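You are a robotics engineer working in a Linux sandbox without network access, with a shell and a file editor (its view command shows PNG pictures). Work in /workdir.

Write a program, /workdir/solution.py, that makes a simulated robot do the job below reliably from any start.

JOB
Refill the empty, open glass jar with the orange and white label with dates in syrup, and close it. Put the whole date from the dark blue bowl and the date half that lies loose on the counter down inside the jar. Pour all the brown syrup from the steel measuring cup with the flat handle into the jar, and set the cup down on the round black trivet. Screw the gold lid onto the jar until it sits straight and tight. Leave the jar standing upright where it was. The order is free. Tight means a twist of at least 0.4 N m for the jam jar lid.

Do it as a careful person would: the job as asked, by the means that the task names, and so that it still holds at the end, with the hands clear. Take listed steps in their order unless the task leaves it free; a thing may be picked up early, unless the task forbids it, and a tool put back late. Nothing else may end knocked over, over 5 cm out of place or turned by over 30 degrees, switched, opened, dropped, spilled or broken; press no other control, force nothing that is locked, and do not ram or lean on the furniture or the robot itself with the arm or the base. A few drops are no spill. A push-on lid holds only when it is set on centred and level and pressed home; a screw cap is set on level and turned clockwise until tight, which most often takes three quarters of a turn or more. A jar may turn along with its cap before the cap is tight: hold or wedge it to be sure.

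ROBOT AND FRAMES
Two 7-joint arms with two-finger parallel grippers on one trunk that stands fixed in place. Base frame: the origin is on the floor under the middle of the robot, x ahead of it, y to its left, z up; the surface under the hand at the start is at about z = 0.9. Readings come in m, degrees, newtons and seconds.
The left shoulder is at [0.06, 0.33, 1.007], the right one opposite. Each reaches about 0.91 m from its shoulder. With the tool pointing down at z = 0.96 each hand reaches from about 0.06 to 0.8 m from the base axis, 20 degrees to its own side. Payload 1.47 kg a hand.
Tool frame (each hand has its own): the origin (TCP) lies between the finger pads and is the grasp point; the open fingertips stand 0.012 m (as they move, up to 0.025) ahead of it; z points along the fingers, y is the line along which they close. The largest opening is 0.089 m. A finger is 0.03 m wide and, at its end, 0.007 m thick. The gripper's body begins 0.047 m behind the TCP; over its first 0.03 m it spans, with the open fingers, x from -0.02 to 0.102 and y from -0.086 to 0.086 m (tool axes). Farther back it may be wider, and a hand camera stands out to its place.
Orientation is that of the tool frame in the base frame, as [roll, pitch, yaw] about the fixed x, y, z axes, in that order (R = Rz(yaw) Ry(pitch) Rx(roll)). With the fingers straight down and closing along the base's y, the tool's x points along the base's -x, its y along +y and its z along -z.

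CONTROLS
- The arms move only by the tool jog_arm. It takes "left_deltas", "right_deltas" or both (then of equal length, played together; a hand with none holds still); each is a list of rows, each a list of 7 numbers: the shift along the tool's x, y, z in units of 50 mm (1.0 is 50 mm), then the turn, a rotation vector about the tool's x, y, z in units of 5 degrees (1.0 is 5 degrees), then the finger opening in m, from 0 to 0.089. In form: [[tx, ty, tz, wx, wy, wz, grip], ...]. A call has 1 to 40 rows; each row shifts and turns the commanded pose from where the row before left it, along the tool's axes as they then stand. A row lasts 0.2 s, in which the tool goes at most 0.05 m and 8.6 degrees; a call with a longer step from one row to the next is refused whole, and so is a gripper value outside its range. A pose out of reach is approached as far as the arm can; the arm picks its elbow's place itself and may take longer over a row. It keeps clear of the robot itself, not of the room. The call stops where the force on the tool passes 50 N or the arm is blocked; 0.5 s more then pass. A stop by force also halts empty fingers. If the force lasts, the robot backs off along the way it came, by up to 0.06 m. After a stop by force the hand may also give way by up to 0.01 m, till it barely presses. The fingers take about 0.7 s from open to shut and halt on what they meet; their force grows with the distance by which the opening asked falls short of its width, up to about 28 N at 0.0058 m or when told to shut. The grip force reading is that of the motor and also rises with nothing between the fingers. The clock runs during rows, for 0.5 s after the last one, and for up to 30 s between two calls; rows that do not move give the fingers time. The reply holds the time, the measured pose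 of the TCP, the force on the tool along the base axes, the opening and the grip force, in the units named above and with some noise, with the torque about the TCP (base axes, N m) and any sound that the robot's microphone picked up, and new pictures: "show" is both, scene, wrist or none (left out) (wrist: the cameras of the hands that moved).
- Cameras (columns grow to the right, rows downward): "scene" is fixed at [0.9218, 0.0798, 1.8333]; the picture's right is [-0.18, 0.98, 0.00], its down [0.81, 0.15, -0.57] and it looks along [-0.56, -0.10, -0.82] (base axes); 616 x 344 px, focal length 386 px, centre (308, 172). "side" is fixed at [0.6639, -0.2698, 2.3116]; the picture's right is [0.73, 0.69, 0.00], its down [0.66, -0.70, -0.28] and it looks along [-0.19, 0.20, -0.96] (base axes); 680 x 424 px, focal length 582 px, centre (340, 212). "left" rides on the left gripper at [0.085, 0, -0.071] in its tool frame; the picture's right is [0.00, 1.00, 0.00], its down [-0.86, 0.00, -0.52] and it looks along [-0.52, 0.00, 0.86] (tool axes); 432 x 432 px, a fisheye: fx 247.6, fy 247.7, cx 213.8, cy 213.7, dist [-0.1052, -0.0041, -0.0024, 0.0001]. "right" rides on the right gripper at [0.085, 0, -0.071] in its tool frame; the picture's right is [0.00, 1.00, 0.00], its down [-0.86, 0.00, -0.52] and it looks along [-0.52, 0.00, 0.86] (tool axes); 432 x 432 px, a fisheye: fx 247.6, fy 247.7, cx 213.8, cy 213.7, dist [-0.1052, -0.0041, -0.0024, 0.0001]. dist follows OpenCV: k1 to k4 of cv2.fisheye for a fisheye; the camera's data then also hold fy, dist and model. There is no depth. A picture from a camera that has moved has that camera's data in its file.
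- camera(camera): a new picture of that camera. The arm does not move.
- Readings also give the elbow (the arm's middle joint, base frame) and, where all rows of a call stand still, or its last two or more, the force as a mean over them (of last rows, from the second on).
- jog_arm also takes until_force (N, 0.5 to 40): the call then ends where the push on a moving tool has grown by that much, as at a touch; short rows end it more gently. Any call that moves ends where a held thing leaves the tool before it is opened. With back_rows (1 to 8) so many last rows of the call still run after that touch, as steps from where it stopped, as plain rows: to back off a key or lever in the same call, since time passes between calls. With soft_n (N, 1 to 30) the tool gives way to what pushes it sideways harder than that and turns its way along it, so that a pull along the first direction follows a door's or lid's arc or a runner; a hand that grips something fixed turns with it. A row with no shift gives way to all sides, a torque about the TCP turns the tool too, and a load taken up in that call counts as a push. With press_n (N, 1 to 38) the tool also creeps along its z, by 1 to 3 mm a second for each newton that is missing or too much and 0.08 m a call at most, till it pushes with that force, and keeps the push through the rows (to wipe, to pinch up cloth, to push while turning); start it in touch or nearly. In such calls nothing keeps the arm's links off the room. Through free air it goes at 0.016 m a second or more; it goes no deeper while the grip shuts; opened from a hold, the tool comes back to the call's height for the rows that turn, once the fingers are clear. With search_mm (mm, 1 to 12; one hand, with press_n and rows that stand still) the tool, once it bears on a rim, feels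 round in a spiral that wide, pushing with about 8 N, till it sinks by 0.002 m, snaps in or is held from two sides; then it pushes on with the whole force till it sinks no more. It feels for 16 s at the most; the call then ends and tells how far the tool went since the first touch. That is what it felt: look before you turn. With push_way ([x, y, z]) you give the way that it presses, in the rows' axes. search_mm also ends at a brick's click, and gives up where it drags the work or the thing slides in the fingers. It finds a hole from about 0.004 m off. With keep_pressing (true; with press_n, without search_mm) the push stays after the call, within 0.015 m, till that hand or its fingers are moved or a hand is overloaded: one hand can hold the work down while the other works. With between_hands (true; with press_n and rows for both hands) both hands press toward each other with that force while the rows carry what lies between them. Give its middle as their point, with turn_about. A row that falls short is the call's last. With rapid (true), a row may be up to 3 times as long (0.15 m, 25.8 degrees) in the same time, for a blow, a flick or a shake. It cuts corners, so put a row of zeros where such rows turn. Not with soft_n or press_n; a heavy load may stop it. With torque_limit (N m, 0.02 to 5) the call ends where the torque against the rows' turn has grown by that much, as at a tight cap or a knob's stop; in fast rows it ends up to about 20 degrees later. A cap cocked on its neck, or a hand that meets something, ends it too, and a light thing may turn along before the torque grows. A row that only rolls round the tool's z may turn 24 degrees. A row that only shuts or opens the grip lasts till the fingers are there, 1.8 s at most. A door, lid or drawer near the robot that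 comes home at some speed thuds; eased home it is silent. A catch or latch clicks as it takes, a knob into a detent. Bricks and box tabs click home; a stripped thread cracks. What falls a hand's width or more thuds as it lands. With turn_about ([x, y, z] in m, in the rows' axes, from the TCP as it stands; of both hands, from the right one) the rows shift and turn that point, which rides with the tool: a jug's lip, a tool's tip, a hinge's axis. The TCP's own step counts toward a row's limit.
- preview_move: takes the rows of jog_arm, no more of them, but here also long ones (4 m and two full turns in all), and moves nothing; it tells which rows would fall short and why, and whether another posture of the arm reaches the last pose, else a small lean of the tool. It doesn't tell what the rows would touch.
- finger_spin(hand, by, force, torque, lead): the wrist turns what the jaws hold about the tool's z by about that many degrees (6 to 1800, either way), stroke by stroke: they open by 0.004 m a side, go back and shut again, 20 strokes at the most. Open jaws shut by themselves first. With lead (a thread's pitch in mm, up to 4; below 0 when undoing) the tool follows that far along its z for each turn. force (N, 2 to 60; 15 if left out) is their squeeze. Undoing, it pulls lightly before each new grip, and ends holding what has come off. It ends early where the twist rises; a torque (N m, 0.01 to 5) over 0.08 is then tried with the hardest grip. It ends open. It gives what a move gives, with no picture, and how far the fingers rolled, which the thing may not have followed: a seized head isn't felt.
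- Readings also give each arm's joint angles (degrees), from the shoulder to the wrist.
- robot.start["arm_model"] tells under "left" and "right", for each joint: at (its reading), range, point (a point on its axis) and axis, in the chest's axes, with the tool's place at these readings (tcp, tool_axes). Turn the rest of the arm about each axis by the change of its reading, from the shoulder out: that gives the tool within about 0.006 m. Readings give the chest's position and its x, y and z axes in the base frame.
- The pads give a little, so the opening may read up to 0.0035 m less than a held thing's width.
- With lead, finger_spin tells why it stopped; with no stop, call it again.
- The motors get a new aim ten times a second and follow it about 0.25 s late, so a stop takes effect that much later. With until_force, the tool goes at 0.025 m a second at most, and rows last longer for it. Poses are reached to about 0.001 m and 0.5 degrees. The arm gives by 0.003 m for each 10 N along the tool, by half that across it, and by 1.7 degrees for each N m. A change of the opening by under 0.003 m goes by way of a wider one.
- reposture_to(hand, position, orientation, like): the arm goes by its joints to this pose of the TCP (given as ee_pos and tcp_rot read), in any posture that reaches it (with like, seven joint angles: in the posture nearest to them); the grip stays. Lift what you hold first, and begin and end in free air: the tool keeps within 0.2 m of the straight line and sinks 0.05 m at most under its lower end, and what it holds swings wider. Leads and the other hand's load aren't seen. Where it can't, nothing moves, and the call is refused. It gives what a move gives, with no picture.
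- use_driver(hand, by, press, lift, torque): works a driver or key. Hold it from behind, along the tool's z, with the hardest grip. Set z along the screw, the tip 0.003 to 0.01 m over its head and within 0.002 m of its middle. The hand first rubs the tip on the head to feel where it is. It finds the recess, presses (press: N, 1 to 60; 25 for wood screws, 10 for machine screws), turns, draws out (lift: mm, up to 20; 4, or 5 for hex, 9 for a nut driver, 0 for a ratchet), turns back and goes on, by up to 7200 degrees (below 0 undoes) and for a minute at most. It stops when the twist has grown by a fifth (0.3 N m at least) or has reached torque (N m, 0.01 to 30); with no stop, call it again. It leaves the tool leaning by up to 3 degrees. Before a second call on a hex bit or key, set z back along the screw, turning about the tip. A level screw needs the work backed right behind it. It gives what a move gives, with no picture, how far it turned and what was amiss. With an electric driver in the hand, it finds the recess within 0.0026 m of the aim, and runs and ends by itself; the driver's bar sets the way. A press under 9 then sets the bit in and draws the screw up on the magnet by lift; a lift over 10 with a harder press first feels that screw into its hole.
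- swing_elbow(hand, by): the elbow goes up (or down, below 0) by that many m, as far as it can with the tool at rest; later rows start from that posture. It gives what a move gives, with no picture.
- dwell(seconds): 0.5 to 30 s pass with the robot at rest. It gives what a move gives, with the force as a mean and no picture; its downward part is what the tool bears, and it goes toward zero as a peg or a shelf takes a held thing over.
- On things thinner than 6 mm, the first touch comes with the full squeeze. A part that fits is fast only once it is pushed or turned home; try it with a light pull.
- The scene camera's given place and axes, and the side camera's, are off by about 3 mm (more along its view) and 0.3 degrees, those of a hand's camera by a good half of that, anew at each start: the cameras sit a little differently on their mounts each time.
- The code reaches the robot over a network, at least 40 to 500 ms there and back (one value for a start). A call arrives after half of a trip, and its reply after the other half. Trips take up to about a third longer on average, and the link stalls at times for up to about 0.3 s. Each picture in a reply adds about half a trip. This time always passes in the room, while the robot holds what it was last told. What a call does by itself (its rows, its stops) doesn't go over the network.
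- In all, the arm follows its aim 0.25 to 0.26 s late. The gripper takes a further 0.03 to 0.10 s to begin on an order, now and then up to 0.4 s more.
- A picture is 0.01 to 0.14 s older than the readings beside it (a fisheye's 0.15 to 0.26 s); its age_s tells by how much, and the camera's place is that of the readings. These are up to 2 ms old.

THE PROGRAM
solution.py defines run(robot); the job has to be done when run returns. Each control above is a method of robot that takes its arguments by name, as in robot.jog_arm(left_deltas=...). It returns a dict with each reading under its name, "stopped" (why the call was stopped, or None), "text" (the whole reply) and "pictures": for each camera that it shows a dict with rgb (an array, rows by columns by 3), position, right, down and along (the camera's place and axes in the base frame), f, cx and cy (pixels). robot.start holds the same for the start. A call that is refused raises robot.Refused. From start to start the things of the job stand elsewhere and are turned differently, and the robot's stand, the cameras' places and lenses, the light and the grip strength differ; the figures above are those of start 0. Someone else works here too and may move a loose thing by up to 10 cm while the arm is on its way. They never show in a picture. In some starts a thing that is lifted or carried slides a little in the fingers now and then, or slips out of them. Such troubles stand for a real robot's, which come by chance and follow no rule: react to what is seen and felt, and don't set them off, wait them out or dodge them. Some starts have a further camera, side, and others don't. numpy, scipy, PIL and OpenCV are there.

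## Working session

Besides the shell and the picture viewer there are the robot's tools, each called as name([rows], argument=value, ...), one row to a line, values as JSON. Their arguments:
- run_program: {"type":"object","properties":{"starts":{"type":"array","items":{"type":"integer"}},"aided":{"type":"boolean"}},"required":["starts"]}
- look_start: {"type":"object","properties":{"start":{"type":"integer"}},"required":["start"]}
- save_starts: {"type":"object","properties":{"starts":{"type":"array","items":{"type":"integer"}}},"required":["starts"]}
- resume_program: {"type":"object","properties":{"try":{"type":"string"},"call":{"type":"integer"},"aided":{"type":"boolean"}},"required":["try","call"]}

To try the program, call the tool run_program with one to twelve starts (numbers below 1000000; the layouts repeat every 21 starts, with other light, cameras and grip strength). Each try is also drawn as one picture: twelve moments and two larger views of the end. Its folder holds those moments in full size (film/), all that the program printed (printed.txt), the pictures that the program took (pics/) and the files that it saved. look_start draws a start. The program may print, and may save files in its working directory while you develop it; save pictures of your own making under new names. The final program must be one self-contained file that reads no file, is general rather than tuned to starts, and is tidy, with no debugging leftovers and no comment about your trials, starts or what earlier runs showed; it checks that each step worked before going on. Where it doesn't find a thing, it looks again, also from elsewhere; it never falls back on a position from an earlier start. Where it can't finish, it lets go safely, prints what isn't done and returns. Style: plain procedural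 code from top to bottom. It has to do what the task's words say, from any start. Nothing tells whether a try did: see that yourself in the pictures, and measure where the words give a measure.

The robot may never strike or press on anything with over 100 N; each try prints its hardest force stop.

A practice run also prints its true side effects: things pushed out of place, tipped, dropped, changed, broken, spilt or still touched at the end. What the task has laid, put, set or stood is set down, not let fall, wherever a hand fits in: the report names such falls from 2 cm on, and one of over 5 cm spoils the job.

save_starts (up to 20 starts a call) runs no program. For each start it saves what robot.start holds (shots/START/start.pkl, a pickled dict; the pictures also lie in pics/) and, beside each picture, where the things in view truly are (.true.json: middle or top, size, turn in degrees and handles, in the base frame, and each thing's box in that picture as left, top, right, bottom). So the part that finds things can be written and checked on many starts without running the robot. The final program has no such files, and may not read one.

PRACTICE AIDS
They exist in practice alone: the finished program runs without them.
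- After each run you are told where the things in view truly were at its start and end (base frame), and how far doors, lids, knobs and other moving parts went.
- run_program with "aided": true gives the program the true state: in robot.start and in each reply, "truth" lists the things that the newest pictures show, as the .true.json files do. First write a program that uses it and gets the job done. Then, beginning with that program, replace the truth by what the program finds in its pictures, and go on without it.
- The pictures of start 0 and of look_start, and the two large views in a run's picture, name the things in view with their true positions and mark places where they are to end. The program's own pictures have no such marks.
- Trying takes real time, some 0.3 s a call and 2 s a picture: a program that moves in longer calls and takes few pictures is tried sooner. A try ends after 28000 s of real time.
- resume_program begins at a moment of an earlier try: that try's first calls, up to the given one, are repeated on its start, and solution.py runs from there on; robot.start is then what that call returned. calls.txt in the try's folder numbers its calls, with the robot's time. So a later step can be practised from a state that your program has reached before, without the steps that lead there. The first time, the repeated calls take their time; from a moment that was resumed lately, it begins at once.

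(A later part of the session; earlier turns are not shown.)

```bash
cd /workdir/dev; head -c 29000 p3_job.py
```

```text
# ---------------------------------------------------------------- taking hold and letting go

def holds(hand, narrowest=0.005, widest=0.084):
    return narrowest < reading(hand, "finger_gap") < widest and reading(hand, "gripper_force") > 1.5


def on_fingertips(point, axes, gap):
    """The tool's place when the fingertips are centred over a point and their lowest corner is level with it."""
    low_corner = 0.015 * abs(axes[2, 0]) + (gap / 2 + 0.005) * abs(axes[2, 1])
    return point + low_corner * UP - tip_ahead(gap) * axes[:, 2]


def plan_grasp(hand, name):
    """The best pose for gripping the lid or a date from above, and its value."""
    at, turn = state["things"][name]["at"], state["things"][name]["turn"]
    poses, costs = [], []
    if name == "lid":
        for skew in range(-165, 181, 15):
            poses.append((at + LID_BELOW_TCP * UP, tool_axes(outward(hand, at) + skew)))
            costs.append(0.02 * abs(skew))
    else:
        for flip, skew, lean in product((0, 180), (0, -20, 20), (0, 3, 6, 9, 12, 16, 20, 25)):
            axes = leaning_out(hand, at, tool_axes(turn + flip + skew), lean)
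            poses.append((on_fingertips(at - (TOP[name] - COUNTER) * UP, axes, OPENING[name]), axes))
            costs.append(6 * lean + abs(skew))
    return choose_pose(hand, poses, OPENING[name], (name, "bowl") + ("jar",) * lid_on_jar(), np.array(costs))


def drag_clear(name):
    """Pull a small thing away from its nearest tall neighbour with the shut fingertips."""
    hand = nearer_hand(state["things"][name]["at"])
    park(OTHER[hand])
    at = look_down(hand, name)["at"]
    goals = np.array([at + 0.06 * heading(azimuth) for azimuth in range(0, 360, 15)])
    goals = goals[goals[:, 0] > state["front edge"] + 0.03]
    columns = np.stack([goals, (at + goals) / 2, goals + 0.08 * UP], 1)
    goal = goals[clearance(columns, np.array([0.02, 0.02, 0.06]), (name,)).argmax()]
    poses, costs = [], []
    for azimuth, roll, lean in product(range(0, 360, 30), range(0, 360, 90), (10, 20, 30, 40)):
        axes = tool_axes(azimuth, lean) @ turned(UP, roll)
        poses.append((at - tip_ahead(0) * axes[:, 2], axes))
        costs.append(lean + 60 * abs(axes[2, 0]))
    (place, axes), value = choose_pose(hand, poses, 0.0, (name,), np.array(costs))
    if not np.isfinite(value):
        raise RuntimeError(f"no hand can get at the {name}")
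    travel(hand, *lifted(hand, place, axes))
    state["grip"][hand] = 0.0
    move_exactly(hand, place + HOVER * UP, axes)
    if feel_down(hand, place[2] - 0.005, force=2.0, step=0.002):
        glide(hand, [(pose(hand)[0] + goal - at, axes)], step=0.004, press_n=3, push_way=(-axes[2]).tolist())
    rise(hand)
    set_grip(hand, WIDE_OPEN)
    state["things"][name]["at"] = (at + goal) / 2
    look_down(hand, name)


def hand_for(name):
    """The hand that best reaches both a small thing and the jar, making room round the thing if need be."""
    jar = state["things"]["jar"]["at"]
    for _ in range(3):
        values = {hand: plan_grasp(hand, name)[1] - 400 * max(0, apart(jar, shoulder(hand)) - 0.58) for hand in SIDE}
        hand = max(values, key=values.get)
        if np.isfinite(values[hand]):
            return hand
        drag_clear(name)
    raise RuntimeError(f"no hand can get at the {name}")


def reach_around(hand, name, place, axes):
    """Bring the open fingers down on both sides of a thing."""
    state["grip"][hand] = OPENING[name]
    move_exactly(hand, place + HOVER * UP, axes)
    confirm_unmoved(hand, name)
    touched = feel_down(hand, place[2] + 0.004, force=2.5, step=0.003)
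    if not touched:
        feel_down(hand, place[2] - (0.003 if name in DATES else 0), force=2.0, step=0.001)
    if pose(hand)[0][2] > place[2] + (0.008 if name == "date" else 0.004):
        raise RuntimeError(f"the fingers met something beside the {name}")
    state["way back"][hand] = [pose(hand)]


def go_to_small_thing(name):
    """Put the fingers of the better hand round the lid or a date; gives that hand."""
    hand = hand_for(name)
    park(OTHER[hand])
    (_, axes), _ = plan_grasp(hand, name)
    look_down(hand, name, camera_side(axes))
    (place, axes), value = plan_grasp(hand, name)
    if not np.isfinite(value):
        raise RuntimeError(f"the {hand} hand cannot get at the {name}")
    travel(hand, *lifted(hand, place, axes))
    reach_around(hand, name, place, axes)
    return hand


def put_back(hand, way):
    """Take a held thing back along the way it came and lower it until it stands."""
    place, axes = pose(hand)
    nearest = int(np.argmin([np.linalg.norm(stop - place) + 0.1 * np.linalg.norm(tool - axes) for stop, tool in way]))
    if nearest > 0:
        glide(hand, way[nearest:0:-1], step=0.02, turn=5)
    elif apart(place, way[0][0]) > 0.01:
        travel(hand, *lifted(hand, *way[0]))
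    glide(hand, [way[0]], step=0.003, until_force=3.0)


def let_go(hand):
    """Put down whatever the hand carries, open the fingers and take the hand away."""
    state["aim"][hand] = pose(hand)
    way = state["way back"].pop(hand, None)
    if way and holds(hand):
        put_back(hand, way)
    set_grip(hand, reading(hand, "finger_gap") + 0.016)
    rise(hand)
    set_grip(hand, WIDE_OPEN)
    park(hand)


# ---------------------------------------------------------------- the dates

def pinch_gently(hand):
    """Shut step by step until the fingers squeeze lightly: a full grip crushes a date."""
    for _ in range(12):
        set_grip(hand, min(0.031, reading(hand, "finger_gap") - 0.0034))
        if reading(hand, "finger_gap") < 0.008:
            return False
        if reading(hand, "finger_gap") > state["grip"][hand] + 0.0023 and reading(hand, "gripper_force") > 4:
            return True
    return holds(hand)


def release_in_mouth(hand, name):
    """Lower the held date into the jar's mouth, as far as the fingers allow, and let it slide in."""
    mouth = look_down(hand, "jar")["at"]
    if not holds(hand):
        raise RuntimeError(f"the {name} slipped out")
    state["contents"] = jar_contents(state["picture"])
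    axes = state["aim"][hand][1]
    place = on_fingertips(mouth + 0.002 * UP, axes, 0.03)
    move(hand, place + 0.02 * UP - 0.055 * heading(camera_side(axes)), rest=2)
    confirm_unmoved(hand, "jar")
    move_exactly(hand, place + 0.012 * UP, axes, step=0.015)
    if feel_down(hand, place[2], force=2.0, step=0.002):
        move(hand, pose(hand)[0] + 0.0015 * UP)
    del state["way back"][hand], state["things"][name]
    set_grip(hand, reading(hand, "finger_gap") + 0.006)
    rise(hand)
    set_grip(hand, WIDE_OPEN)


def put_in_jar(name):
    hand = nearer_hand(state["things"]["jar"]["at"])
    if name in state["things"]:
        hand = go_to_small_thing(name)
        if not pinch_gently(hand):
            raise RuntimeError(f"the fingers missed the {name}")
        rise(hand)
        if not holds(hand):
            raise RuntimeError(f"the {name} slipped out")
        release_in_mouth(hand, name)
    park(OTHER[hand])
    look_down(hand, "jar")
    contents = jar_contents(state["picture"])
    if contents < state["contents"] + 0.1:
        raise RuntimeError(f"the {name} does not show in the jar")
    state["contents"] = contents
    state["in jar"].append(name)


# ---------------------------------------------------------------- the syrup

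def tool_for_cup(rim, azimuth, lean):
    """The tool pose that puts the middle of the held cup's rim at a place, its lip toward azimuth."""
    axes = tool_axes(azimuth, lean)
    return rim - axes @ RIM_IN_HAND, axes


def pour_pose(azimuth, lean, tilt):
    """The lip stays over the near half of the jar's mouth and sinks as the cup tilts clear of the neck."""
    height = np.interp(tilt, [0, 40, 60, 80], [0.075, 0.038, 0.025, 0.018])
    lip = state["things"]["jar"]["at"] - 0.006 * heading(azimuth) + height * UP
    return tool_for_cup(lip - RADIUS["cup"] * tool_axes(azimuth, -tilt)[:, 0], azimuth, lean - tilt)


def level_path(start, goal, turn):
    """Smoothly from one pose to another, turning about the upright only, so that a cup stays level."""
    return [(start[0] + share * (goal[0] - start[0]), turned(UP, (share - 1) * turn) @ goal[1])
            for share in (1 - np.cos(np.linspace(0, np.pi, 13)[1:])) / 2]


def pour_path(start, lean, turn):
    azimuth = camera_side(start[1]) + turn
    return (level_path(start, pour_pose(azimuth, lean, 0), turn)
            + [pour_pose(azimuth, lean, tilt) for tilt in np.linspace(0, FULL_TILT + 8, 10)])


def trivet_path(start, lean, turn):
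    azimuth = camera_side(start[1]) + turn
    rim = state["things"]["trivet"]["at"] + (TOP["cup"] - COUNTER) * UP - 0.008 * heading(azimuth)
    above = tool_for_cup(at_height(rim, TRAVEL + 0.005), azimuth, lean)
    return level_path(start, above, turn) + [tool_for_cup(rim, azimuth, lean)]


def rate_paths(hand, joints, paths):
    """How easily and how clear of things the arm follows each path with the cup from its posture."""
    least, room = np.full(len(paths), 30.0), np.full(len(paths), 0.02)
    for poses in zip(*paths):
        places, axes = (np.array(part) for part in zip(*poses))
        joints, miss = follow(hand, joints, places, axes, 5)
        centres, radii = arm_balls(hand, joints, WIDE_OPEN)
        least = np.minimum(least, np.where(miss < 0.002, ease(hand, joints), -100))
        room = np.minimum(room, clearance(centres, radii, ("cup", "trivet")))
        room = np.minimum(room, (centres[:, :, 2] - radii).min(1) - COUNTER)
    return np.where((least > 2) & (room > 0.005), least + 1000 * room, -np.inf)


def plan_cup_grip(hand, onward_path):
    """The best way to grip the cup and take it on: its value, lean, skew to the handle, turn and posture."""
    cup = state["things"]["cup"]
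    choices, paths, costs = [], [], []
    for lean, skew in product((5, 20, 35), (-50, -25, 0, 25, 50)):
        reach = 0.64 + 0.26 * np.sin(np.radians(lean))
        short_of_trivet = max(0, apart(state["things"]["trivet"]["at"], shoulder(hand)) - reach)
        place, axes = tool_for_cup(cup["at"], cup["turn"] + 180 + skew, lean)
        above = (at_height(place, TRAVEL + 0.005), axes)
        found, value = postures(hand, [above])
        for turn in range(-220, 221, 20):
            path = [above, (place, axes), above] + onward_path(above, lean, turn)
            for posture in np.unique(found[value > 2].round(1), axis=0):
                choices.append((lean, skew, turn, posture))
                paths.append(path)
                costs.append(0.05 * (lean + abs(skew)) + 0.02 * abs(turn) + 400 * short_of_trivet)
    if not paths:
        return (-np.inf,)
    value = rate_paths(hand, [choice[3] for choice in choices], paths) - costs
    return value.max(), *choices[value.argmax()]


def hand_for_cup(onward_path):
    hand = nearer_hand(state["things"]["cup"]["at"])
    hand = hand if np.isfinite(plan_cup_grip(hand, onward_path)[0]) else OTHER[hand]
    park(OTHER[hand])
    return hand


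def carry(hand, poses, **options):
    state["way back"][hand] += poses
    if not glide(hand, poses, rest=2, **options) or not holds(hand, 0.06):
        raise RuntimeError("the cup was stopped or lost on its way")


def take_cup(hand, onward_path):
    """Grip the cup across its rim, its handle away from the camera, and lift it; gives the planned turn."""
    cup = look_down(hand, "cup", state["things"]["cup"]["turn"] + 180)
    value, *plan = plan_cup_grip(hand, onward_path)
    if not np.isfinite(value):
        raise RuntimeError("no arm finds a way for the cup")
    lean, skew, turn, posture = plan
    place, axes = tool_for_cup(cup["at"], cup["turn"] + 180 + skew, lean)
    above = (at_height(place, TRAVEL + 0.005), axes)
    travel(hand, *above, posture)
    reach_around(hand, "cup", place, axes)
    set_grip(hand, 2 * RADIUS["cup"] + 0.003)
    set_grip(hand, 0)
    if not holds(hand, 0.07):
        raise RuntimeError("the fingers missed the cup")
    state["cup grip"] = (lean, skew)
    carry(hand, level_path((place, axes), above, 0))
    return turn


def pour_syrup():
    hand = hand_for_cup(pour_path)
    look_down(hand, "jar")
    turn = take_cup(hand, pour_path)
    lean, start = state["cup grip"][0], state["aim"][hand]
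    azimuth = camera_side(start[1]) + turn
    place, axes = pour_pose(azimuth, lean, 0)
    carry(hand, level_path(start, (place - 0.035 * heading(azimuth), axes), turn), step=0.02, turn=5)
    confirm_unmoved(hand, "jar")
    level_stops = len(state["way back"][hand])
    for steepest in (FULL_TILT, FULL_TILT + 8):
        tilts = np.r_[0:30:2.5, 30:steepest + 1]
        carry(hand, [pour_pose(azimuth, lean, tilt) for tilt in tilts], step=0.008)
        state["reply"] = state["robot"].dwell(seconds=6)
        carry(hand, [pour_pose(azimuth, lean, tilt) for tilt in np.linspace(steepest, 0, 24)])
        del state["way back"][hand][level_stops:]
        if syrup_share(take_picture(hand), place + axes @ RIM_IN_HAND) < 0.02:
            return
    raise RuntimeError("syrup is left in the cup")


def plan_set_down(hand):
    """The best path to the trivet for the cup in the hand, and where its handle then points."""
    start, (lean, skew) = state["aim"][hand], state["cup grip"]
    turns = np.arange(-270, 271, 15)
    paths = [trivet_path(start, lean, turn) for turn in turns]
    handles = camera_side(start[1]) + turns + 180 - skew
    trivet, jar = state["things"]["trivet"]["at"], state["things"]["jar"]["at"]
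    ends = np.array([trivet + HANDLE_END * heading(handle) + 0.045 * UP for handle in handles])
    value = (rate_paths(hand, np.tile(reading(hand, "joint angles"), (len(paths), 1)), paths) - 0.01 * np.abs(turns)
             + 120 * np.minimum(0.25, np.linalg.norm((ends - jar)[:, :2], axis=1))
             + 1000 * np.minimum(0.02, clearance(ends[:, None], np.array([0.01]), ("cup", "trivet"))))
    if not np.isfinite(value.max()):
        raise RuntimeError(f"the {hand} arm finds no way to the trivet")
    return paths[value.argmax()], handles[value.argmax()]


def set_cup_on_trivet():
    if not state["way back"]:
        take_cup(hand_for_cup(trivet_path), trivet_path)
    hand = next(iter(state["way back"]))
    (*path, (place, axes)), handle = plan_set_down(hand)
    carry(hand, path)
    confirm_unmoved(hand, "trivet")
    carry(hand, [(place + 0.018 * UP, axes)], step=0.015)
    if not feel_down(hand, place[2] - 0.012, force=2.0, step=0.002):
        raise RuntimeError("the cup did not meet the trivet")
    del state["way back"][hand]
    set_grip(hand, WIDE_OPEN)
    rise(hand)
    state["things"]["cup"] = {"at": place + axes @ RIM_IN_HAND, "turn": handle}
    hand = nearer_hand(place)
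    park(OTHER[hand])
    if apart(look_down(hand, "cup", handle + 180)["at"], state["things"]["trivet"]["at"]) > 0.045:
        raise RuntimeError("the cup does not stand well on the trivet")


# ---------------------------------------------------------------- the lid

def lid_on_jar():
    return bool(state["things"]["lid"]["at"][2] > TOP["jar"])


def feel_lid_top(hand):
    """The height of the lid on the jar, found by a light touch in its middle."""
    park(OTHER[hand])
    at = look_down(hand, "lid")["at"]
    state["things"]["jar"]["at"] = at_height(at, TOP["jar"])
    axes = state["aim"][hand][1]
    place = on_fingertips(at_height(at, LID_SEATED), axes, 0.01)
    set_grip(hand, 0.01)
    move(hand, place + 0.016 * UP)
    if not feel_down(hand, place[2] - 0.008, force=2.0, step=0.0015):
        raise RuntimeError("the lid is not on the jar")
    at[2] = LID_SEATED + pose(hand)[0][2] - place[2]
    rise(hand)
    set_grip(hand, WIDE_OPEN)
    return at[2]


def set_lid_on():
    if lid_on_jar() and feel_lid_top(nearer_hand(state["things"]["jar"]["at"])) < LID_SEATED + 0.002:
        return
    hand = go_to_small_thing("lid")
    set_grip(hand, 0)
    rise(hand)
    if not holds(hand, 0.055, 0.066):
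        raise RuntimeError("the lid is not in the fingers")
    seat = at_height(look_down(hand, "jar")["at"], LID_SEATED + LID_BELOW_TCP)
    axes = tool_axes(camera_side(state["aim"][hand][1]))
    move(hand, seat + 0.03 * UP - 0.06 * axes[:, 0], axes, rest=2)
    confirm_unmoved(hand, "jar")
    move_exactly(hand, seat + 0.018 * UP, axes, step=0.015)
    if not feel_down(hand, seat[2] - 0.007, force=2.0, step=0.002) or not holds(hand, 0.055):
        raise RuntimeError("the lid did not meet the jar")
    for feeling in ({}, {"search_mm": 5}):
        if pose(hand)[0][2] > seat[2] + 0.002:
            jog(hand, still_rows(hand, 10), press_n=3, **feeling)
    del state["way back"][hand]
    set_grip(hand, OPENING["lid"])
    rise(hand)
    state["things"]["lid"]["at"] = at_height(seat, LID_SEATED)
    if feel_lid_top(hand) > LID_SEATED + 0.002:
        raise RuntimeError("the lid does not sit level on the jar's neck")


def hold_pose(azimuth):
    axes = tool_axes(azimuth, HOLD_LEAN)
    return at_height(state["things"]["lid"]["at"], COUNTER + 0.045) - 0.005 * axes[:, 2], axes


def plan_closing():
    """Which hand holds the jar and from which side, so that the other can turn the lid from above."""
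    jar = state["things"]["jar"]["at"]
    azimuths = np.arange(-180, 180, 10)
    plans = []
    for holder, turner in OTHER.items():
        holding = [hold_pose(azimuth) for azimuth in azimuths]
        joints, hold_ease = best_postures(holder, [(at_height(place, TRAVEL), axes) for place, axes in holding])
        joints, miss = follow(holder, joints, *(np.array(part) for part in zip(*holding)), 8)
        hold_ease = np.where(miss < 0.002, np.minimum(hold_ease, ease(holder, joints)), -100)
        centres, radii = arm_balls(holder, joints, WIDE_OPEN)
        room = clearance(centres, radii, ("jar", "lid"))
        room = np.minimum(room, (centres[:, -6:, 2] - radii[-6:]).min(1) - COUNTER)

        turning, turn_ease = best_postures(turner, [(jar + 0.04 * UP, tool_axes(azimuth)) for azimuth in azimuths])
        others, other_radii = arm_balls(turner, turning, WIDE_OPEN)
        between = np.linalg.norm(centres[:, :, None] - others[:, None, -8:], axis=3) - radii[:, None] - other_radii[-8:]
        room = np.minimum(room, between.min((1, 2)))
        roll_left = state["robot"].start["arm_model"][turner]["range"][6][1] - np.abs(turning[:, 6]) - STROKE / 2
        least = np.minimum(np.minimum(hold_ease, turn_ease), roll_left + 10)
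        value = np.where((least > 3) & (room > 0.004), np.minimum(least, 25) + 800 * np.minimum(room, 0.035), -np.inf)
        plans += [(value[i], holder, azimuth, turning[i]) for i, azimuth in enumerate(azimuths)]
    value, holder, azimuth, posture = max(plans, key=lambda plan: plan[0])
    if not np.isfinite(value):
        raise RuntimeError("no hand can get at the jar's side")
    return holder, azimuth, posture


def hold_jar(hand, azimuth):
    place, axes = hold_pose(azimuth)
    behind = place - 0.015 * heading(azimuth)
    travel(hand, at_height(behind, TRAVEL), axes)
    move_exactly(hand, at_height(behind, TOP["jar"] + 0.04), axes)
    confirm_unmoved(hand, "lid")
    if feel_down(hand, place[2], force=3.0, step=0.005):
        raise RuntimeError("the hand met something beside the jar")
    move_exactly(hand, place, axes, step=0.005)
    set_grip(hand, 2 * RADIUS["jar"] + 0.003)
    set_grip(hand, 0)
    if not holds(hand, 0.066, 0.076):
        raise RuntimeError("the fingers missed the jar")


def regrip_lid(hand, place, azimuth):
    set_grip(hand, 0.072)
    state["aim"][hand] = pose(hand)
    move_exactly(hand, place, tool_axes(azimuth), turn=8)
    set_grip(hand, 0)
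    if not holds(hand, 0.055, 0.066):
        raise RuntimeError("the fingers missed the lid")


def twist(hand, angle, limit):
    """One stroke, clockwise above zero, that presses lightly; gives how far it got before the twist rose."""
    before = camera_side(pose(hand)[1])
    rows = [[0, 0, 0, 0, 0, angle / 18 / 5, 0]] * 18
    if jog(hand, still_rows(hand, 2) + rows, press_n=5, torque_limit=limit):
        return angle
    return (before - camera_side(pose(hand)[1]) + 180) % 360 - 180


def tighten(hand):
    """Turn on in small steps until the lid is well tight; gives the highest twist that it bore."""
    highest = 0.0
    for _ in range(14):
        jog(hand, [[0, 0, 0, 0, 0, 0.3, 0]] * 3)
        highest = max(highest, reading(hand, "torque")[2])
        if highest > 1.5 * TIGHT:
            break
    return highest


def screw_lid_tight():
    set_lid_on()
    holder, azimuth, posture = plan_closing()
    hand = OTHER[holder]
    park(holder)
    centre = look_down(hand, "lid")["at"]
    park(hand)
    if apart(look_down(holder, "lid", azimuth)["at"], centre) > 0.005:
        raise RuntimeError("the jar has moved")
    hold_jar(holder, azimuth)

    place = at_height(centre, LID_SEATED + 0.006)
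    high = lifted(hand, place, tool_axes(azimuth), TRAVEL + 0.05)
    travel(hand, *high, follow(hand, [posture], *high, 8)[0][0])
    move(hand, place + HOVER * UP, tool_axes(azimuth))
    turned_by = 0
    for _ in range(14):
        regrip_lid(hand, place, azimuth + STROKE / 2)
        turned_by += twist(hand, STROKE, 0.25)
        if state["reply"]["stopped"]:
            break
    regrip_lid(hand, place, azimuth + STROKE / 2)
    highest = tighten(hand)
    set_grip(hand, OPENING["lid"])
    state["aim"][hand] = pose(hand)
    rise(hand, TRAVEL + 0.05)
    let_go(hand)
    let_go(holder)
    print(f"The lid was turned by {turned_by:.0f} degrees and bore a twist of {highest:.2f} N m.")
    if highest < 1.2 * TIGHT:
        raise RuntimeError("the lid is not tight yet")
    if feel_lid_top(hand) > LID_SEATED - 0.001:
        raise RuntimeError("the lid has not gone down its thread")
    park(hand)


# ---------------------------------------------------------------- the job

def free_hands():
    for hand in sorted(SIDE, key=lambda side: -pose(side)[0][2]):
        try:
            let_go(hand)
        except (RuntimeError, state["robot"].Refused) as trouble:
            print(f"While letting go: {trouble}.")


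def attempt(step, arguments):
    """Try a step a few times, letting go and looking afresh after each failure."""
    for count in range(5):
        try:
            if count or not state["things"]:
                survey()
            step(*arguments)
            return True
        except (RuntimeError, state["robot"].Refused) as trouble:
            print(f"At {state['reply']['time_s']:.0f} s: {trouble}.")
            free_hands()
    return False


def run(robot):
    state.update({"robot": robot, "reply": robot.start, "things": {}, "clutter": KDTree(np.empty((0, 3))),
                  "grip": dict.fromkeys(SIDE, WIDE_OPEN), "mount": dict.fromkeys(SIDE, CAMERA_IN_HAND),
                  "way back": {}, "in jar": [], "contents": 0.15})
    state["aim"] = {hand: pose(hand) for hand in SIDE}
    steps = [("checking the right camera", calibrate, ["right"]),
             ("checking the left camera", calibrate, ["left"]),
             ("putting the date half in the jar", put_in_jar, ["date half"]),
             ("putting the whole date in the jar", put_in_jar, ["date"]),
             ("pouring the syrup", pour_syrup, []),
             ("setting the cup on the trivet", set_cup_on_trivet, []),
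             ("screwing the lid on", screw_lid_tight, [])]
    for number, (_, step, arguments) in enumerate(steps):
        if not attempt(step, arguments):
            print("Not done: " + ", ".join(words for words, _, _ in steps[number:]) + ".")
            return
    print("The jar is filled and closed.")
```

```bash
cd /workdir/dev; cat aid.py wrap.py lg.sh t_show.py t_why.py data.py; ls ../runs/023_start11 | head -30; cat ../runs/023_start11/printed.txt
```

```text
# ---- development aids
import pickle, time as _time
NAMES={'date':'date','date half':'date half','jam jar lid':'lid','measuring cup':'cup','orange marmalade jar':'jar','trivet':'trivet','date bowl':'bowl'}
TRUE={}
def brief(h,r):
    f=lambda k,n: '['+' '.join(f'{v:.{n}f}' for v in r[h+'_'+k])+']'
    return f"{h[0]} t{r['time_s']} p{f('ee_pos',4)} r{f('tcp_rot',1)} F{f('contact_force',0)} T{f('torque',2)} g{r[h+'_finger_gap']} {r[h+'_gripper_force']} q{f('joint angles',0)} "+' | '.join(l[:260] for l in r['text'].split('\n') if not l.startswith(('time_s','left_','right_','chest','right joints','left joints','stops so','head pan')))
class Spy:
    def __init__(s,robot):
        s.r=robot; s.start=robot.start; s.Refused=robot.Refused; s.n=0; s.log=open('log.txt','w'); s.take(robot.start); s.last=robot.start; s.tag=''
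    def take(s,r):
        for t in r.get('truth',[]):
            if t['name'] in NAMES:
                n=NAMES[t['name']]; o=TRUE.get(n)
                if o is None or np.abs(np.array(o['centre'])-t['centre']).max()>0.0015 or abs(o['yaw']-t['yaw'])>2 or abs(o['tilt']-t['tilt'])>1:
                    print('      #',n,t['centre'],t['yaw'],t['tilt'],file=s.log)
                TRUE[n]=t
    def __getattr__(s,k):
        def call(**kw):
            import inspect
            who='<'.join(f.function for f in inspect.stack(0)[1:5] if f.function not in('<genexpr>','attempt','jog','run','<module>','_run','glide','_run_code','_run_module_as_main','main'))
            try: r=getattr(s.r,k)(**kw)
            except s.r.Refused as e:
                s.n+=1; print(s.n,k,who,'REFUSED',e,file=s.log,flush=True); raise
            s.n+=1
            if k=='camera':
                print(s.n,'camera',kw['camera'],who,s.tag,file=s.log); s.take(r)
                p=r['pictures'][kw['camera']]
                pickle.dump(dict(pic={**p,'rgb':cv2.imencode('.png',p['rgb'])[1]},cam=kw['camera'],true=dict(TRUE),who=who,tag=s.tag,things=dict(state.get('things',{})),last={a:b for a,b in s.last.items() if a not in('pictures','truth','arm_model')}),open('c%03d.pkl'%s.n,'wb'))
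            elif k=='preview_move': print(s.n,k,r['text'][:200],file=s.log)
            else:
                h=kw.get('hand') or ('left' if 'left_deltas' in kw else 'right'); s.last=r
                print(s.n,who,brief(h,r),r.get(h+'_mean force') if k=='dwell' else '',file=s.log,flush=True)
            return r
        return call
def true_thing(n):
    if n=='bowl' and n not in TRUE: TRUE['bowl']={**TRUE['date'],'centre':[*TRUE['date']['centre'][:2],0.919],'foot_top_z':[0.9,0.938]}
    t=TRUE[n]; c=np.array(t['centre'])
    if n=='cup': c=c-0.0435*heading(t['yaw'])
    return dict(at=at_height(c,t['foot_top_z'][1]),turn=t['yaw'])
_run=run
MODE='MODE_HERE'
def _log(*a): print('   >',*a,file=state['robot'].log,flush=True)
_fn,_fa,_jc,_ss,_fl=find_near,find_anywhere,jar_contents,syrup_share,feel_lid_top
def _say(kind,name,t):
    if t is None: return _log(kind,name,None)
    e=((t['at']-true_thing(name)['at'])*1000).round(1) if name in TRUE else ''
    _log(kind,name,t['at'].round(4),round(float(t['turn'])),round(float(t.get('likeness',0)),2),e)
def find_near(picture,name):
    open('c%03d.%s'%(state['robot'].n,name.replace(' ','_')),'w').close(); t=_fn(picture,name); _say('near',name,t); return t
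def find_anywhere(pictures,name,*a): t=_fa(pictures,name,*a); _say('any',name,t); return t
def jar_contents(p): v=_jc(p); _log('contents',round(v,2)); return v
def syrup_share(*p): v=_ss(*p); _log('syrup',round(v,3)); return v
def feel_lid_top(h): v=_fl(h); _log('lidtop',round(v,4)); return v
def run(robot):
    global rise
    rng=np.random.default_rng(int(robot.start['right_ee_pos'][0]*1e4)+int(robot.start['pictures']['left']['f']*100))
    if 'drop' in MODE:
        _rise=rise; done=set()
        def rise(hand,z=TRAVEL):
            import inspect
            _rise(hand,z); fr=inspect.stack(0)[1]
            key=(fr.function,fr.frame.f_locals.get('name'))
            if fr.function in('put_in_jar','set_lid_on') and holds(hand) and key not in done:
                done.add(key); jar=state['things']['jar']['at']; camera_over(hand,jar,outward(hand,jar)+rng.uniform(-120,120)); p,R=state['aim'][hand]
                g=at_height(jar,p[2])-rng.uniform(0.06,0.09)*heading(camera_side(R))*(1.2 if key[1] is None else 1); g[0]=max(g[0],state['front edge']+0.06)
                move(hand,g,R); grip=state['grip'][hand]; set_grip(hand,reading(hand,'finger_gap')+0.006); set_grip(hand,grip); print('dropped',key)
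    _run(Spy(robot))
#!/bin/bash
# lg.sh run from to [width]
awk -v a=$2 -v b=$3 '{ if ($1+0>0) n=$1+0; if (n>=a && n<=b) print }' /workdir/runs/$1/log.txt | sed -E 's/<put_in_jar|<pour_syrup|<close_jar|take_picture<//g; s/the force on the tool changed by as much as was asked.*/touch/' | cut -c1-${4:-170}
from t_crop import *
# t_show.py cols scale run:n,n,n ...
ims=[]
for a in sys.argv[3:]:
    run,ns=a.split(':')
    for f in (files(run) if ns=='all' else [f'/workdir/runs/{run}/c{int(n):03d}.pkl' for n in ns.split(',')]):
        r=load(f); im=cv2.resize(r['pic']['rgb'][...,::-1],None,fx=float(sys.argv[2]),fy=float(sys.argv[2]),interpolation=cv2.INTER_AREA if float(sys.argv[2])<1 else cv2.INTER_CUBIC)
        cv2.putText(im,r['id']+' '+r['cam'][0],(4,14),0,0.45,(255,0,255),1); ims.append(im)
tile(ims,int(sys.argv[1]))
from t_vis2 import *
from t_crop import tile,plane
ims=[]
for a in sys.argv[1:]:
    run,k,n=a.split(':'); n=n.replace('_',' '); r=ld(f'/workdir/runs/{run}/c{int(k):03d}.pkl'); c=true_at(r,n)-WIDEST_BELOW_TOP.get(n,0)*UP
    G=level_grid(c,0.05,0.05,0.001); seen=sample(r['pic'],G); ring=within(G,c,OUTLINE[n][0]+0.012)&~within(G,c,OUTLINE[n][0]+0.006)
    print(a,'in',np.nanmedian(seen[within(G,c,0.01)],0).round(2),'ring',np.nanmedian(seen[ring],0).round(2),looks(OUTLINE[n][2],seen)[within(G,c,OUTLINE[n][4])].mean().round(2))
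    ims.append(plane(r['pic'],c,[0,-1,0],[-1,0,0],0.05,0.0005))
tile(ims,len(ims))
import glob,pickle,cv2,numpy as np,os,sys
from scipy.spatial.transform import Rotation
np.set_printoptions(precision=4,suppress=True,linewidth=200)
def load(f):
    r=pickle.load(open(f,'rb')); r['pic']['rgb']=cv2.imdecode(r['pic']['rgb'],1); h=r['cam']; r['file']=f
    r['p']=np.array(r['last'][h+'_ee_pos']); r['R']=Rotation.from_euler('xyz',r['last'][h+'_tcp_rot'],degrees=True).as_matrix()
    if not r['tag']:
        t=[x.rsplit('.',1)[1].replace('_',' ') for x in glob.glob(f[:-3]+'*') if not x.endswith('pkl')]; r['tag']=t[0] if t else ''
    r['id']=f.split('/')[-2].replace('start','')+' '+f[-7:-4]
    return r
def files(*pats): return [f for p in pats for f in sorted(glob.glob(f'/workdir/runs/{p}/c[0-9][0-9][0-9].pkl'))]
def true_at(r,n):
    if n=='bowl' and n not in r['true']: return np.array([*r['true']['date']['centre'][:2],0.938])
    t=r['true'][n]; c=np.array(t['centre'],float); y=np.radians(t['yaw'])
    if n=='cup': c[:2]-=0.0435*np.array([np.cos(y),np.sin(y)])
    c[2]=t['foot_top_z'][1]; return c
c004.pkl
c007.pkl
c010.pkl
c014.pkl
c017.pkl
c020.pkl
c023.lid
c023.pkl
c026.lid
c026.pkl
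c030.lid
c030.pkl
c033.lid
c033.pkl
c036.date_half
c036.pkl
c040.date_half
c040.pkl
c060.pkl
c063.pkl
c066.pkl
c070.pkl
c073.pkl
c076.pkl
c079.date_half
c079.pkl
c083.date_half
c083.pkl
c092.pkl
c095.pkl
dropped ('put_in_jar', 'date half')
At 98 s: the date half slipped out.
At 150 s: the date half has moved.
At 268 s: the date half has moved.
At 380 s: the date half does not show in the jar.
At 487 s: the date half does not show in the jar.
Not done: putting the date half in the jar, putting the whole date in the jar, pouring the syrup, setting the cup on the trivet, screwing the lid on.
```

```bash
cd /workdir/dev; ./lg.sh 023_start11 46 135 150
```

```text
46 set_grip<pinch_gently l t87.9 p[0.5036 0.0286 0.9252] r[-180.0 -0.1 -15.0] F[0 0 3] T[0.03 0.02 -0.02] g0.0234 5.1 q[33 15 2 106 -0 60 20]  
47 rise<rise l t90.2 p[0.5025 0.0295 1.0755] r[-180.0 -0.1 -15.1] F[0 0 -2] T[0.02 0.02 0.00] g0.0234 4.8 q[32 12 2 85 -0 84 19]  
48 swing<travel<camera_over l t92.4 p[0.3024 0.0571 1.0751] r[-179.9 -0.1 30.3] F[0 0 1] T[-0.01 -0.04 0.02] g0.0234 4.9 q[46 -22 2 121 1 81 78]  
49 camera_over<rise l t93.6 p[0.3029 0.0568 1.0751] r[-179.8 0.0 30.2] F[-0 1 1] T[0.00 -0.01 0.02] g0.0234 5.0 q[46 -22 2 121 1 81 78]  
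50 move<rise l t94.8 p[0.3203 0.0676 1.0750] r[-179.8 0.0 30.2] F[0 0 -1] T[0.01 0.03 -0.03] g0.0234 4.8 q[45 -21 0 120 0 81 75]  
51 set_grip<rise l t96.3 p[0.3202 0.0676 1.0750] r[-179.8 0.0 30.7] F[-0 0 0] T[0.01 0.01 0.02] g0.0298 0.1 q[45 -21 0 120 0 81 76] heard: thud, thud 
52 set_grip<rise l t97.8 p[0.3202 0.0676 1.0750] r[-179.8 0.0 30.7] F[-1 -0 -0] T[-0.01 -0.01 -0.02] g0.0206 0.1 q[45 -21 0 120 0 81 76]  
53 set_grip<let_go<free_hands r t99.1 p[0.3303 -0.4998 1.2374] r[179.9 10.1 -90.0] F[-0 -0 -1] T[-0.02 0.01 -0.01] g0.089 0.1 q[-35 -16 -3 87 8 115 55
54 set_grip<let_go<free_hands r t100.5 p[0.3303 -0.4998 1.2374] r[179.9 10.1 -90.0] F[-0 0 -1] T[0.00 -0.03 -0.02] g0.089 0.1 q[-35 -16 -3 87 8 115 55
55 set_grip<let_go<free_hands l t102.1 p[0.3202 0.0676 1.0750] r[-179.8 0.0 30.7] F[-0 -0 -0] T[-0.01 0.02 0.00] g0.0369 0.1 q[45 -21 0 120 0 81 76]  
56 set_grip<let_go<free_hands l t103.9 p[0.3202 0.0676 1.0750] r[-179.8 0.0 30.7] F[1 -0 -0] T[-0.01 0.03 0.00] g0.0889 0.1 q[45 -21 0 120 0 81 76]  
57 swing<travel<park l t106.5 p[0.3287 0.5003 1.2375] r[179.8 9.9 89.9] F[-0 0 0] T[0.00 -0.03 0.01] g0.0889 0.1 q[-38 -16 -1 87 8 115 54]  
58 swing<travel<overview l t108.4 p[0.4400 0.2896 1.2102] r[-179.7 -23.8 0.0] F[-1 -0 -0] T[-0.02 0.01 0.03] g0.0889 0.1 q[7 -33 1 115 -3 74 8]  
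59 overview<survey l t109.3 p[0.4401 0.2897 1.2100] r[-179.9 -23.8 0.1] F[0 0 -0] T[0.05 -0.01 0.03] g0.0889 0.0 q[7 -33 0 115 -3 74 8]  
60 camera left overview<survey 
      # date half [-0.072, 0.282, 0.006] 141.0 0
61 swing<travel<overview l t111.7 p[0.2597 0.0198 1.2101] r[-179.8 -10.0 -0.2] F[-1 -1 -1] T[-0.03 -0.01 -0.01] g0.0889 0.1 q[60 -19 2 97 -8 97 61]  
62 overview<survey l t112.6 p[0.2603 0.0194 1.2102] r[-179.9 -9.8 -0.3] F[-0 1 -0] T[0.02 -0.01 0.04] g0.0889 0.0 q[60 -19 2 97 -8 97 61]  
63 camera left overview<survey 
64 swing<travel<overview l t114.8 p[0.2700 0.2406 1.2096] r[179.9 -10.1 0.0] F[-0 -0 -0] T[0.01 0.03 -0.02] g0.0889 0.0 q[27 -47 1 116 -4 102 26]  
65 overview<survey l t115.7 p[0.2701 0.2403 1.2098] r[180.0 -10.1 -0.1] F[-0 0 1] T[-0.01 0.02 -0.01] g0.0889 0.1 q[27 -47 1 116 -4 102 26]  
66 camera left overview<survey 
67 swing<travel<park l t118.3 p[0.3299 0.5002 1.2371] r[179.8 10.0 90.1] F[-1 -1 -1] T[-0.02 0.00 0.00] g0.0889 0.0 q[-38 -16 -1 87 8 115 55]  
68 swing<travel<overview r t120.2 p[0.4398 -0.2895 1.2099] r[179.7 -24.0 -0.1] F[0 0 -0] T[-0.03 -0.02 0.00] g0.089 0.0 q[7 -33 0 115 -3 74 8]  
69 overview<survey r t121.2 p[0.4398 -0.2897 1.2099] r[179.9 -24.1 -0.3] F[0 1 -0] T[0.00 -0.02 -0.02] g0.089 0.0 q[7 -33 0 115 -3 74 8]  
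70 camera right overview<survey 
71 swing<travel<overview r t123.5 p[0.4596 -0.0187 1.2092] r[179.9 -23.8 0.0] F[0 -0 -0] T[0.00 0.01 0.01] g0.089 0.0 q[42 -5 3 90 -17 79 46]  
72 overview<survey r t124.4 p[0.4600 -0.0203 1.2102] r[-180.0 -23.8 -0.1] F[-0 0 -0] T[-0.01 0.01 -0.02] g0.089 0.0 q[42 -5 3 90 -17 79 46]  
73 camera right overview<survey 
74 swing<travel<overview r t126.7 p[0.2698 -0.2401 1.2095] r[-179.9 -10.0 0.0] F[-0 -0 1] T[0.02 -0.01 0.01] g0.089 0.1 q[27 -47 1 116 -4 102 26]  
75 overview<survey r t127.7 p[0.2699 -0.2399 1.2098] r[180.0 -10.0 0.0] F[-0 -1 0] T[0.02 -0.02 -0.01] g0.089 0.0 q[27 -47 1 116 -4 102 26]  
76 camera right overview<survey 
   > any trivet [0.44  0.316 0.918] 0 0.72 [0. 0. 0.]
   > any bowl [ 0.692 -0.008  0.938] 0 0.71 [-1.  0.  0.]
   > any cup [ 0.406 -0.318  0.952] 242 0.52 [-0.7 -0.8  0. ]
   > any lid [ 0.34  -0.048  0.914] 0 0.64 [0. 2. 0.]
   > any jar [0.374 0.102 1.003] 0 0.28 [-1.  2.  0.]
   > any date [ 0.692 -0.008  0.925] 86 1.04 [-1.  0.  0.]
   > any date half [ 0.642 -0.03   0.917] -70 0.27 [ 714. -312.  906.]
77 swing<travel<camera_over r t143.3 p[0.6556 -0.1078 1.0745] r[169.5 -5.4 90.0] F[0 0 0] T[-0.02 0.02 0.00] g0.089 0.1 q[19 23 1 72 1 73 -70]  
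78 camera_over<look_down<go_to_small_thing r t144.5 p[0.6553 -0.1080 1.0748] r[169.4 -5.4 89.9] F[0 -0 1] T[0.00 0.01 -0.02] g0.089 0.0 q[19 23 1 73 1
79 camera right look_down<go_to_small_thing 
   > near date half [ 0.647 -0.038  0.917] 150 0.4 [ 719. -320.  906.]
80 swing<travel<go_to_small_thing r t147.1 p[0.6468 -0.0372 1.0745] r[175.2 3.2 150.0] F[0 -0 -0] T[-0.02 -0.03 -0.01] g0.089 0.0 q[27 38 -1 48 0 89 -
81 move<move_exactly r t149.1 p[0.6470 -0.0381 0.9670] r[-180.0 0.1 150.0] F[-0 1 0] T[0.04 -0.02 -0.04] g0.038 0.2 q[26 40 0 60 -0 80 -124]  
82 move<move_exactly r t150.5 p[0.6470 -0.0379 0.9650] r[-180.0 0.1 150.0] F[-0 0 0] T[-0.01 0.00 0.01] g0.038 0.1 q[26 40 0 60 -0 80 -124]  
83 camera right confirm_unmoved<reach_around<go_to_small_thing 
   > near date half [ 0.653 -0.076  0.917] 150 0.33 [ 725. -358.  906.]
84 set_grip<let_go<free_hands l t152.3 p[0.3299 0.5002 1.2372] r[179.8 9.9 90.0] F[-0 0 -0] T[0.02 0.01 0.01] g0.0889 0.0 q[-38 -16 -1 87 8 115 54]  
85 set_grip<let_go<free_hands l t153.6 p[0.3299 0.5002 1.2372] r[179.8 9.9 90.0] F[-0 0 -0] T[0.01 -0.01 0.02] g0.0889 0.1 q[-38 -16 -1 87 8 115 54]  
86 set_grip<let_go<free_hands r t155.1 p[0.6470 -0.0379 0.9650] r[-180.0 0.1 150.0] F[0 0 -0] T[-0.01 0.00 0.03] g0.0544 0.2 q[26 40 0 60 -0 80 -124] 
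87 rise<rise r t157.2 p[0.6456 -0.0385 1.0724] r[175.0 3.4 150.0] F[1 -0 1] T[-0.03 -0.02 -0.02] g0.054 0.2 q[26 36 1 50 -1 87 -123]  
88 set_grip<let_go<free_hands r t158.9 p[0.6456 -0.0383 1.0729] r[175.0 3.4 150.0] F[0 0 0] T[0.00 -0.01 0.00] g0.0888 0.0 q[26 36 1 50 -1 87 -123]  
89 swing<travel<park r t163.3 p[0.3297 -0.5003 1.2369] r[180.0 10.0 -90.1] F[0 -0 -0] T[-0.04 -0.01 0.03] g0.0888 0.1 q[-38 -16 -1 87 8 115 54]  
90 swing<travel<overview l t165.2 p[0.4401 0.2902 1.2101] r[-179.8 -24.0 0.0] F[0 -1 -0] T[0.00 -0.02 0.03] g0.0889 0.0 q[7 -33 0 115 -3 74 8]  
91 overview<survey l t166.1 p[0.4403 0.2901 1.2100] r[-179.9 -24.0 0.1] F[0 -1 0] T[0.00 -0.01 -0.02] g0.0889 0.1 q[7 -33 0 115 -3 74 8]  
92 camera left overview<survey 
93 swing<travel<overview l t168.7 p[0.2598 0.0195 1.2100] r[-179.9 -10.0 -0.3] F[1 0 -1] T[0.02 0.00 -0.01] g0.0889 0.2 q[60 -19 2 98 -8 97 61]  
94 overview<survey l t169.6 p[0.2602 0.0198 1.2099] r[-180.0 -10.0 -0.2] F[1 -1 -0] T[-0.02 0.04 0.01] g0.0889 0.1 q[60 -19 2 98 -8 97 61]  
95 camera left overview<survey 
96 swing<travel<overview l t171.8 p[0.2698 0.2409 1.2097] r[-180.0 -10.0 0.2] F[0 0 -0] T[0.00 0.00 -0.03] g0.0889 0.0 q[27 -47 1 116 -4 102 26]  
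97 overview<survey l t172.7 p[0.2700 0.2405 1.2098] r[-179.9 -10.0 0.2] F[-0 0 1] T[0.01 0.02 0.02] g0.0889 0.1 q[27 -47 1 116 -4 102 27]  
98 camera left overview<survey 
99 swing<travel<park l t175.3 p[0.3296 0.5001 1.2372] r[-179.8 10.1 90.1] F[-0 0 0] T[0.04 -0.01 0.00] g0.0889 0.2 q[-38 -16 -0 87 8 115 54]  
100 swing<travel<overview r t177.2 p[0.4401 -0.2898 1.2108] r[179.7 -24.1 0.3] F[-0 -0 0] T[0.02 0.02 -0.03] g0.0888 0.0 q[7 -33 0 115 -3 74 8]  
101 overview<survey r t178.2 p[0.4400 -0.2899 1.2102] r[179.9 -24.1 0.1] F[-0 1 1] T[0.01 -0.02 0.00] g0.0888 0.1 q[7 -33 0 115 -3 74 8]  
102 camera right overview<survey 
103 swing<travel<overview r t180.4 p[0.4602 -0.0189 1.2098] r[179.9 -23.9 0.0] F[-0 1 -1] T[-0.01 -0.05 -0.02] g0.0888 0.0 q[43 -5 2 89 -17 79 46]  
104 overview<survey r t181.4 p[0.4598 -0.0199 1.2097] r[180.0 -23.9 -0.1] F[0 1 0] T[-0.02 -0.01 0.00] g0.0888 0.0 q[43 -5 2 90 -17 79 46]  
105 camera right overview<survey 
106 swing<travel<overview r t183.6 p[0.2701 -0.2406 1.2097] r[-179.8 -10.0 0.2] F[0 -0 0] T[0.04 -0.02 0.00] g0.0888 0.1 q[27 -47 0 116 -4 102 26]  
107 overview<survey r t184.6 p[0.2703 -0.2403 1.2097] r[-179.9 -9.9 0.2] F[1 1 -0] T[0.03 -0.01 0.02] g0.0888 0.0 q[27 -47 1 116 -4 102 26]  
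108 camera right overview<survey 
   > any trivet [0.44  0.316 0.918] 0 0.72 [0. 0. 0.]
   > any bowl [ 0.692 -0.008  0.938] 0 0.71 [-1.  0.  0.]
   > any cup [ 0.406 -0.318  0.952] 242 0.52 [-0.7 -0.8  0. ]
   > any lid [ 0.34  -0.05   0.914] 0 0.66 [0. 0. 0.]
   > any jar [0.374 0.102 1.003] 0 0.28 [-1.  2.  0.]
   > any date [ 0.692 -0.008  0.925] 86 1.03 [-1.  0.  0.]
   > any date half None
109 swing<travel<park r t198.7 p[0.3303 -0.5005 1.2374] r[179.9 10.0 -89.9] F[0 -1 -1] T[0.03 0.03 0.01] g0.0888 0.0 q[-38 -16 -1 87 8 115 54]  
110 swing<travel<overview l t200.8 p[0.4897 0.3502 1.1603] r[180.0 -23.8 -0.1] F[0 -1 0] T[0.04 0.00 0.00] g0.0889 0.0 q[-3 -27 -0 119 2 64 -4]  
111 overview<survey l t201.8 p[0.4899 0.3498 1.1599] r[179.9 -23.9 0.0] F[-0 -0 -0] T[0.01 0.01 -0.02] g0.0889 0.0 q[-3 -27 0 119 2 64 -4]  
112 camera left overview<survey 
113 swing<travel<overview l t204.1 p[0.3094 0.0798 1.1603] r[-179.9 -10.2 0.1] F[1 -1 0] T[0.01 0.03 0.01] g0.0889 0.0 q[48 -27 2 113 -7 88 50]  
114 overview<survey l t205.1 p[0.3099 0.0800 1.1599] r[180.0 -10.0 0.1] F[0 0 -0] T[-0.01 -0.04 0.03] g0.0889 0.0 q[48 -27 2 113 -7 88 50]  
115 camera left overview<survey 
116 swing<travel<overview l t207.4 p[0.3196 0.3000 1.1596] r[179.8 -9.9 -0.1] F[0 0 0] T[-0.03 0.05 -0.02] g0.0889 0.1 q[8 -46 0 125 -1 92 7]  
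117 overview<survey l t208.3 p[0.3196 0.3000 1.1596] r[179.8 -9.8 -0.1] F[-0 1 0] T[-0.02 0.01 0.00] g0.0889 0.1 q[8 -46 0 125 -1 92 7]  
118 camera left overview<survey 
119 swing<travel<park l t210.6 p[0.3299 0.5001 1.2372] r[179.9 10.0 90.1] F[-0 0 0] T[0.03 0.01 0.03] g0.0889 0.1 q[-38 -16 -1 87 8 115 55]  
120 swing<travel<overview r t212.6 p[0.4899 -0.2301 1.1602] r[179.7 -24.0 0.0] F[-1 0 1] T[0.02 0.03 -0.01] g0.0888 0.0 q[15 -24 1 117 -7 64 18]  
121 overview<survey r t213.6 p[0.4901 -0.2300 1.1598] r[179.9 -24.0 -0.2] F[-0 0 -0] T[0.03 -0.01 0.01] g0.0888 0.0 q[15 -24 1 117 -7 64 18]  
122 camera right overview<survey 
123 swing<travel<overview r t216.3 p[0.5108 0.0383 1.1598] r[180.0 -24.0 -0.3] F[-0 -0 0] T[0.01 0.02 0.00] g0.0888 0.0 q[44 8 2 82 -18 73 49]  
124 overview<survey r t218.0 p[0.5101 0.0401 1.1600] r[180.0 -24.0 -0.3] F[0 -1 1] T[0.00 -0.05 -0.02] g0.0888 0.0 q[44 8 2 82 -18 73 49]  
125 camera right overview<survey 
126 swing<travel<overview r t220.3 p[0.3193 -0.1804 1.1602] r[-179.9 -10.3 0.0] F[0 0 0] T[-0.06 -0.07 0.00] g0.0888 0.0 q[33 -39 1 121 -5 89 34]  
127 overview<survey r t221.2 p[0.3202 -0.1804 1.1603] r[180.0 -10.1 0.0] F[-1 -0 -0] T[0.01 -0.04 0.00] g0.0888 0.0 q[33 -38 1 121 -5 89 34]  
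128 camera right overview<survey 
   > any date half None
129 swing<travel<park r t227.1 p[0.3298 -0.5009 1.2373] r[-179.9 10.2 -89.9] F[0 1 0] T[0.02 -0.01 0.03] g0.0888 0.0 q[-38 -16 -1 87 8 115 54]  
130 swing<travel<overview l t229.1 p[0.4698 0.2295 1.1399] r[-179.6 -23.8 -0.1] F[0 0 -1] T[0.01 -0.02 0.02] g0.0889 0.1 q[16 -28 1 123 -7 62 19]  
131 overview<survey l t230.1 p[0.4699 0.2300 1.1401] r[-179.8 -23.9 0.0] F[0 1 0] T[-0.04 0.01 0.00] g0.0889 0.1 q[16 -28 1 123 -7 62 19]  
132 camera left overview<survey 
133 swing<travel<overview l t232.3 p[0.2899 -0.0402 1.1400] r[180.0 -10.3 -0.1] F[1 -0 -1] T[-0.02 -0.01 0.00] g0.0889 0.0 q[61 -11 2 102 -9 84 63]  
134 overview<survey l t233.3 p[0.2901 -0.0400 1.1401] r[179.9 -10.1 -0.1] F[0 -1 -0] T[0.02 0.00 0.01] g0.0889 0.0 q[61 -11 2 102 -9 84 63]  
135 camera left overview<survey 
```

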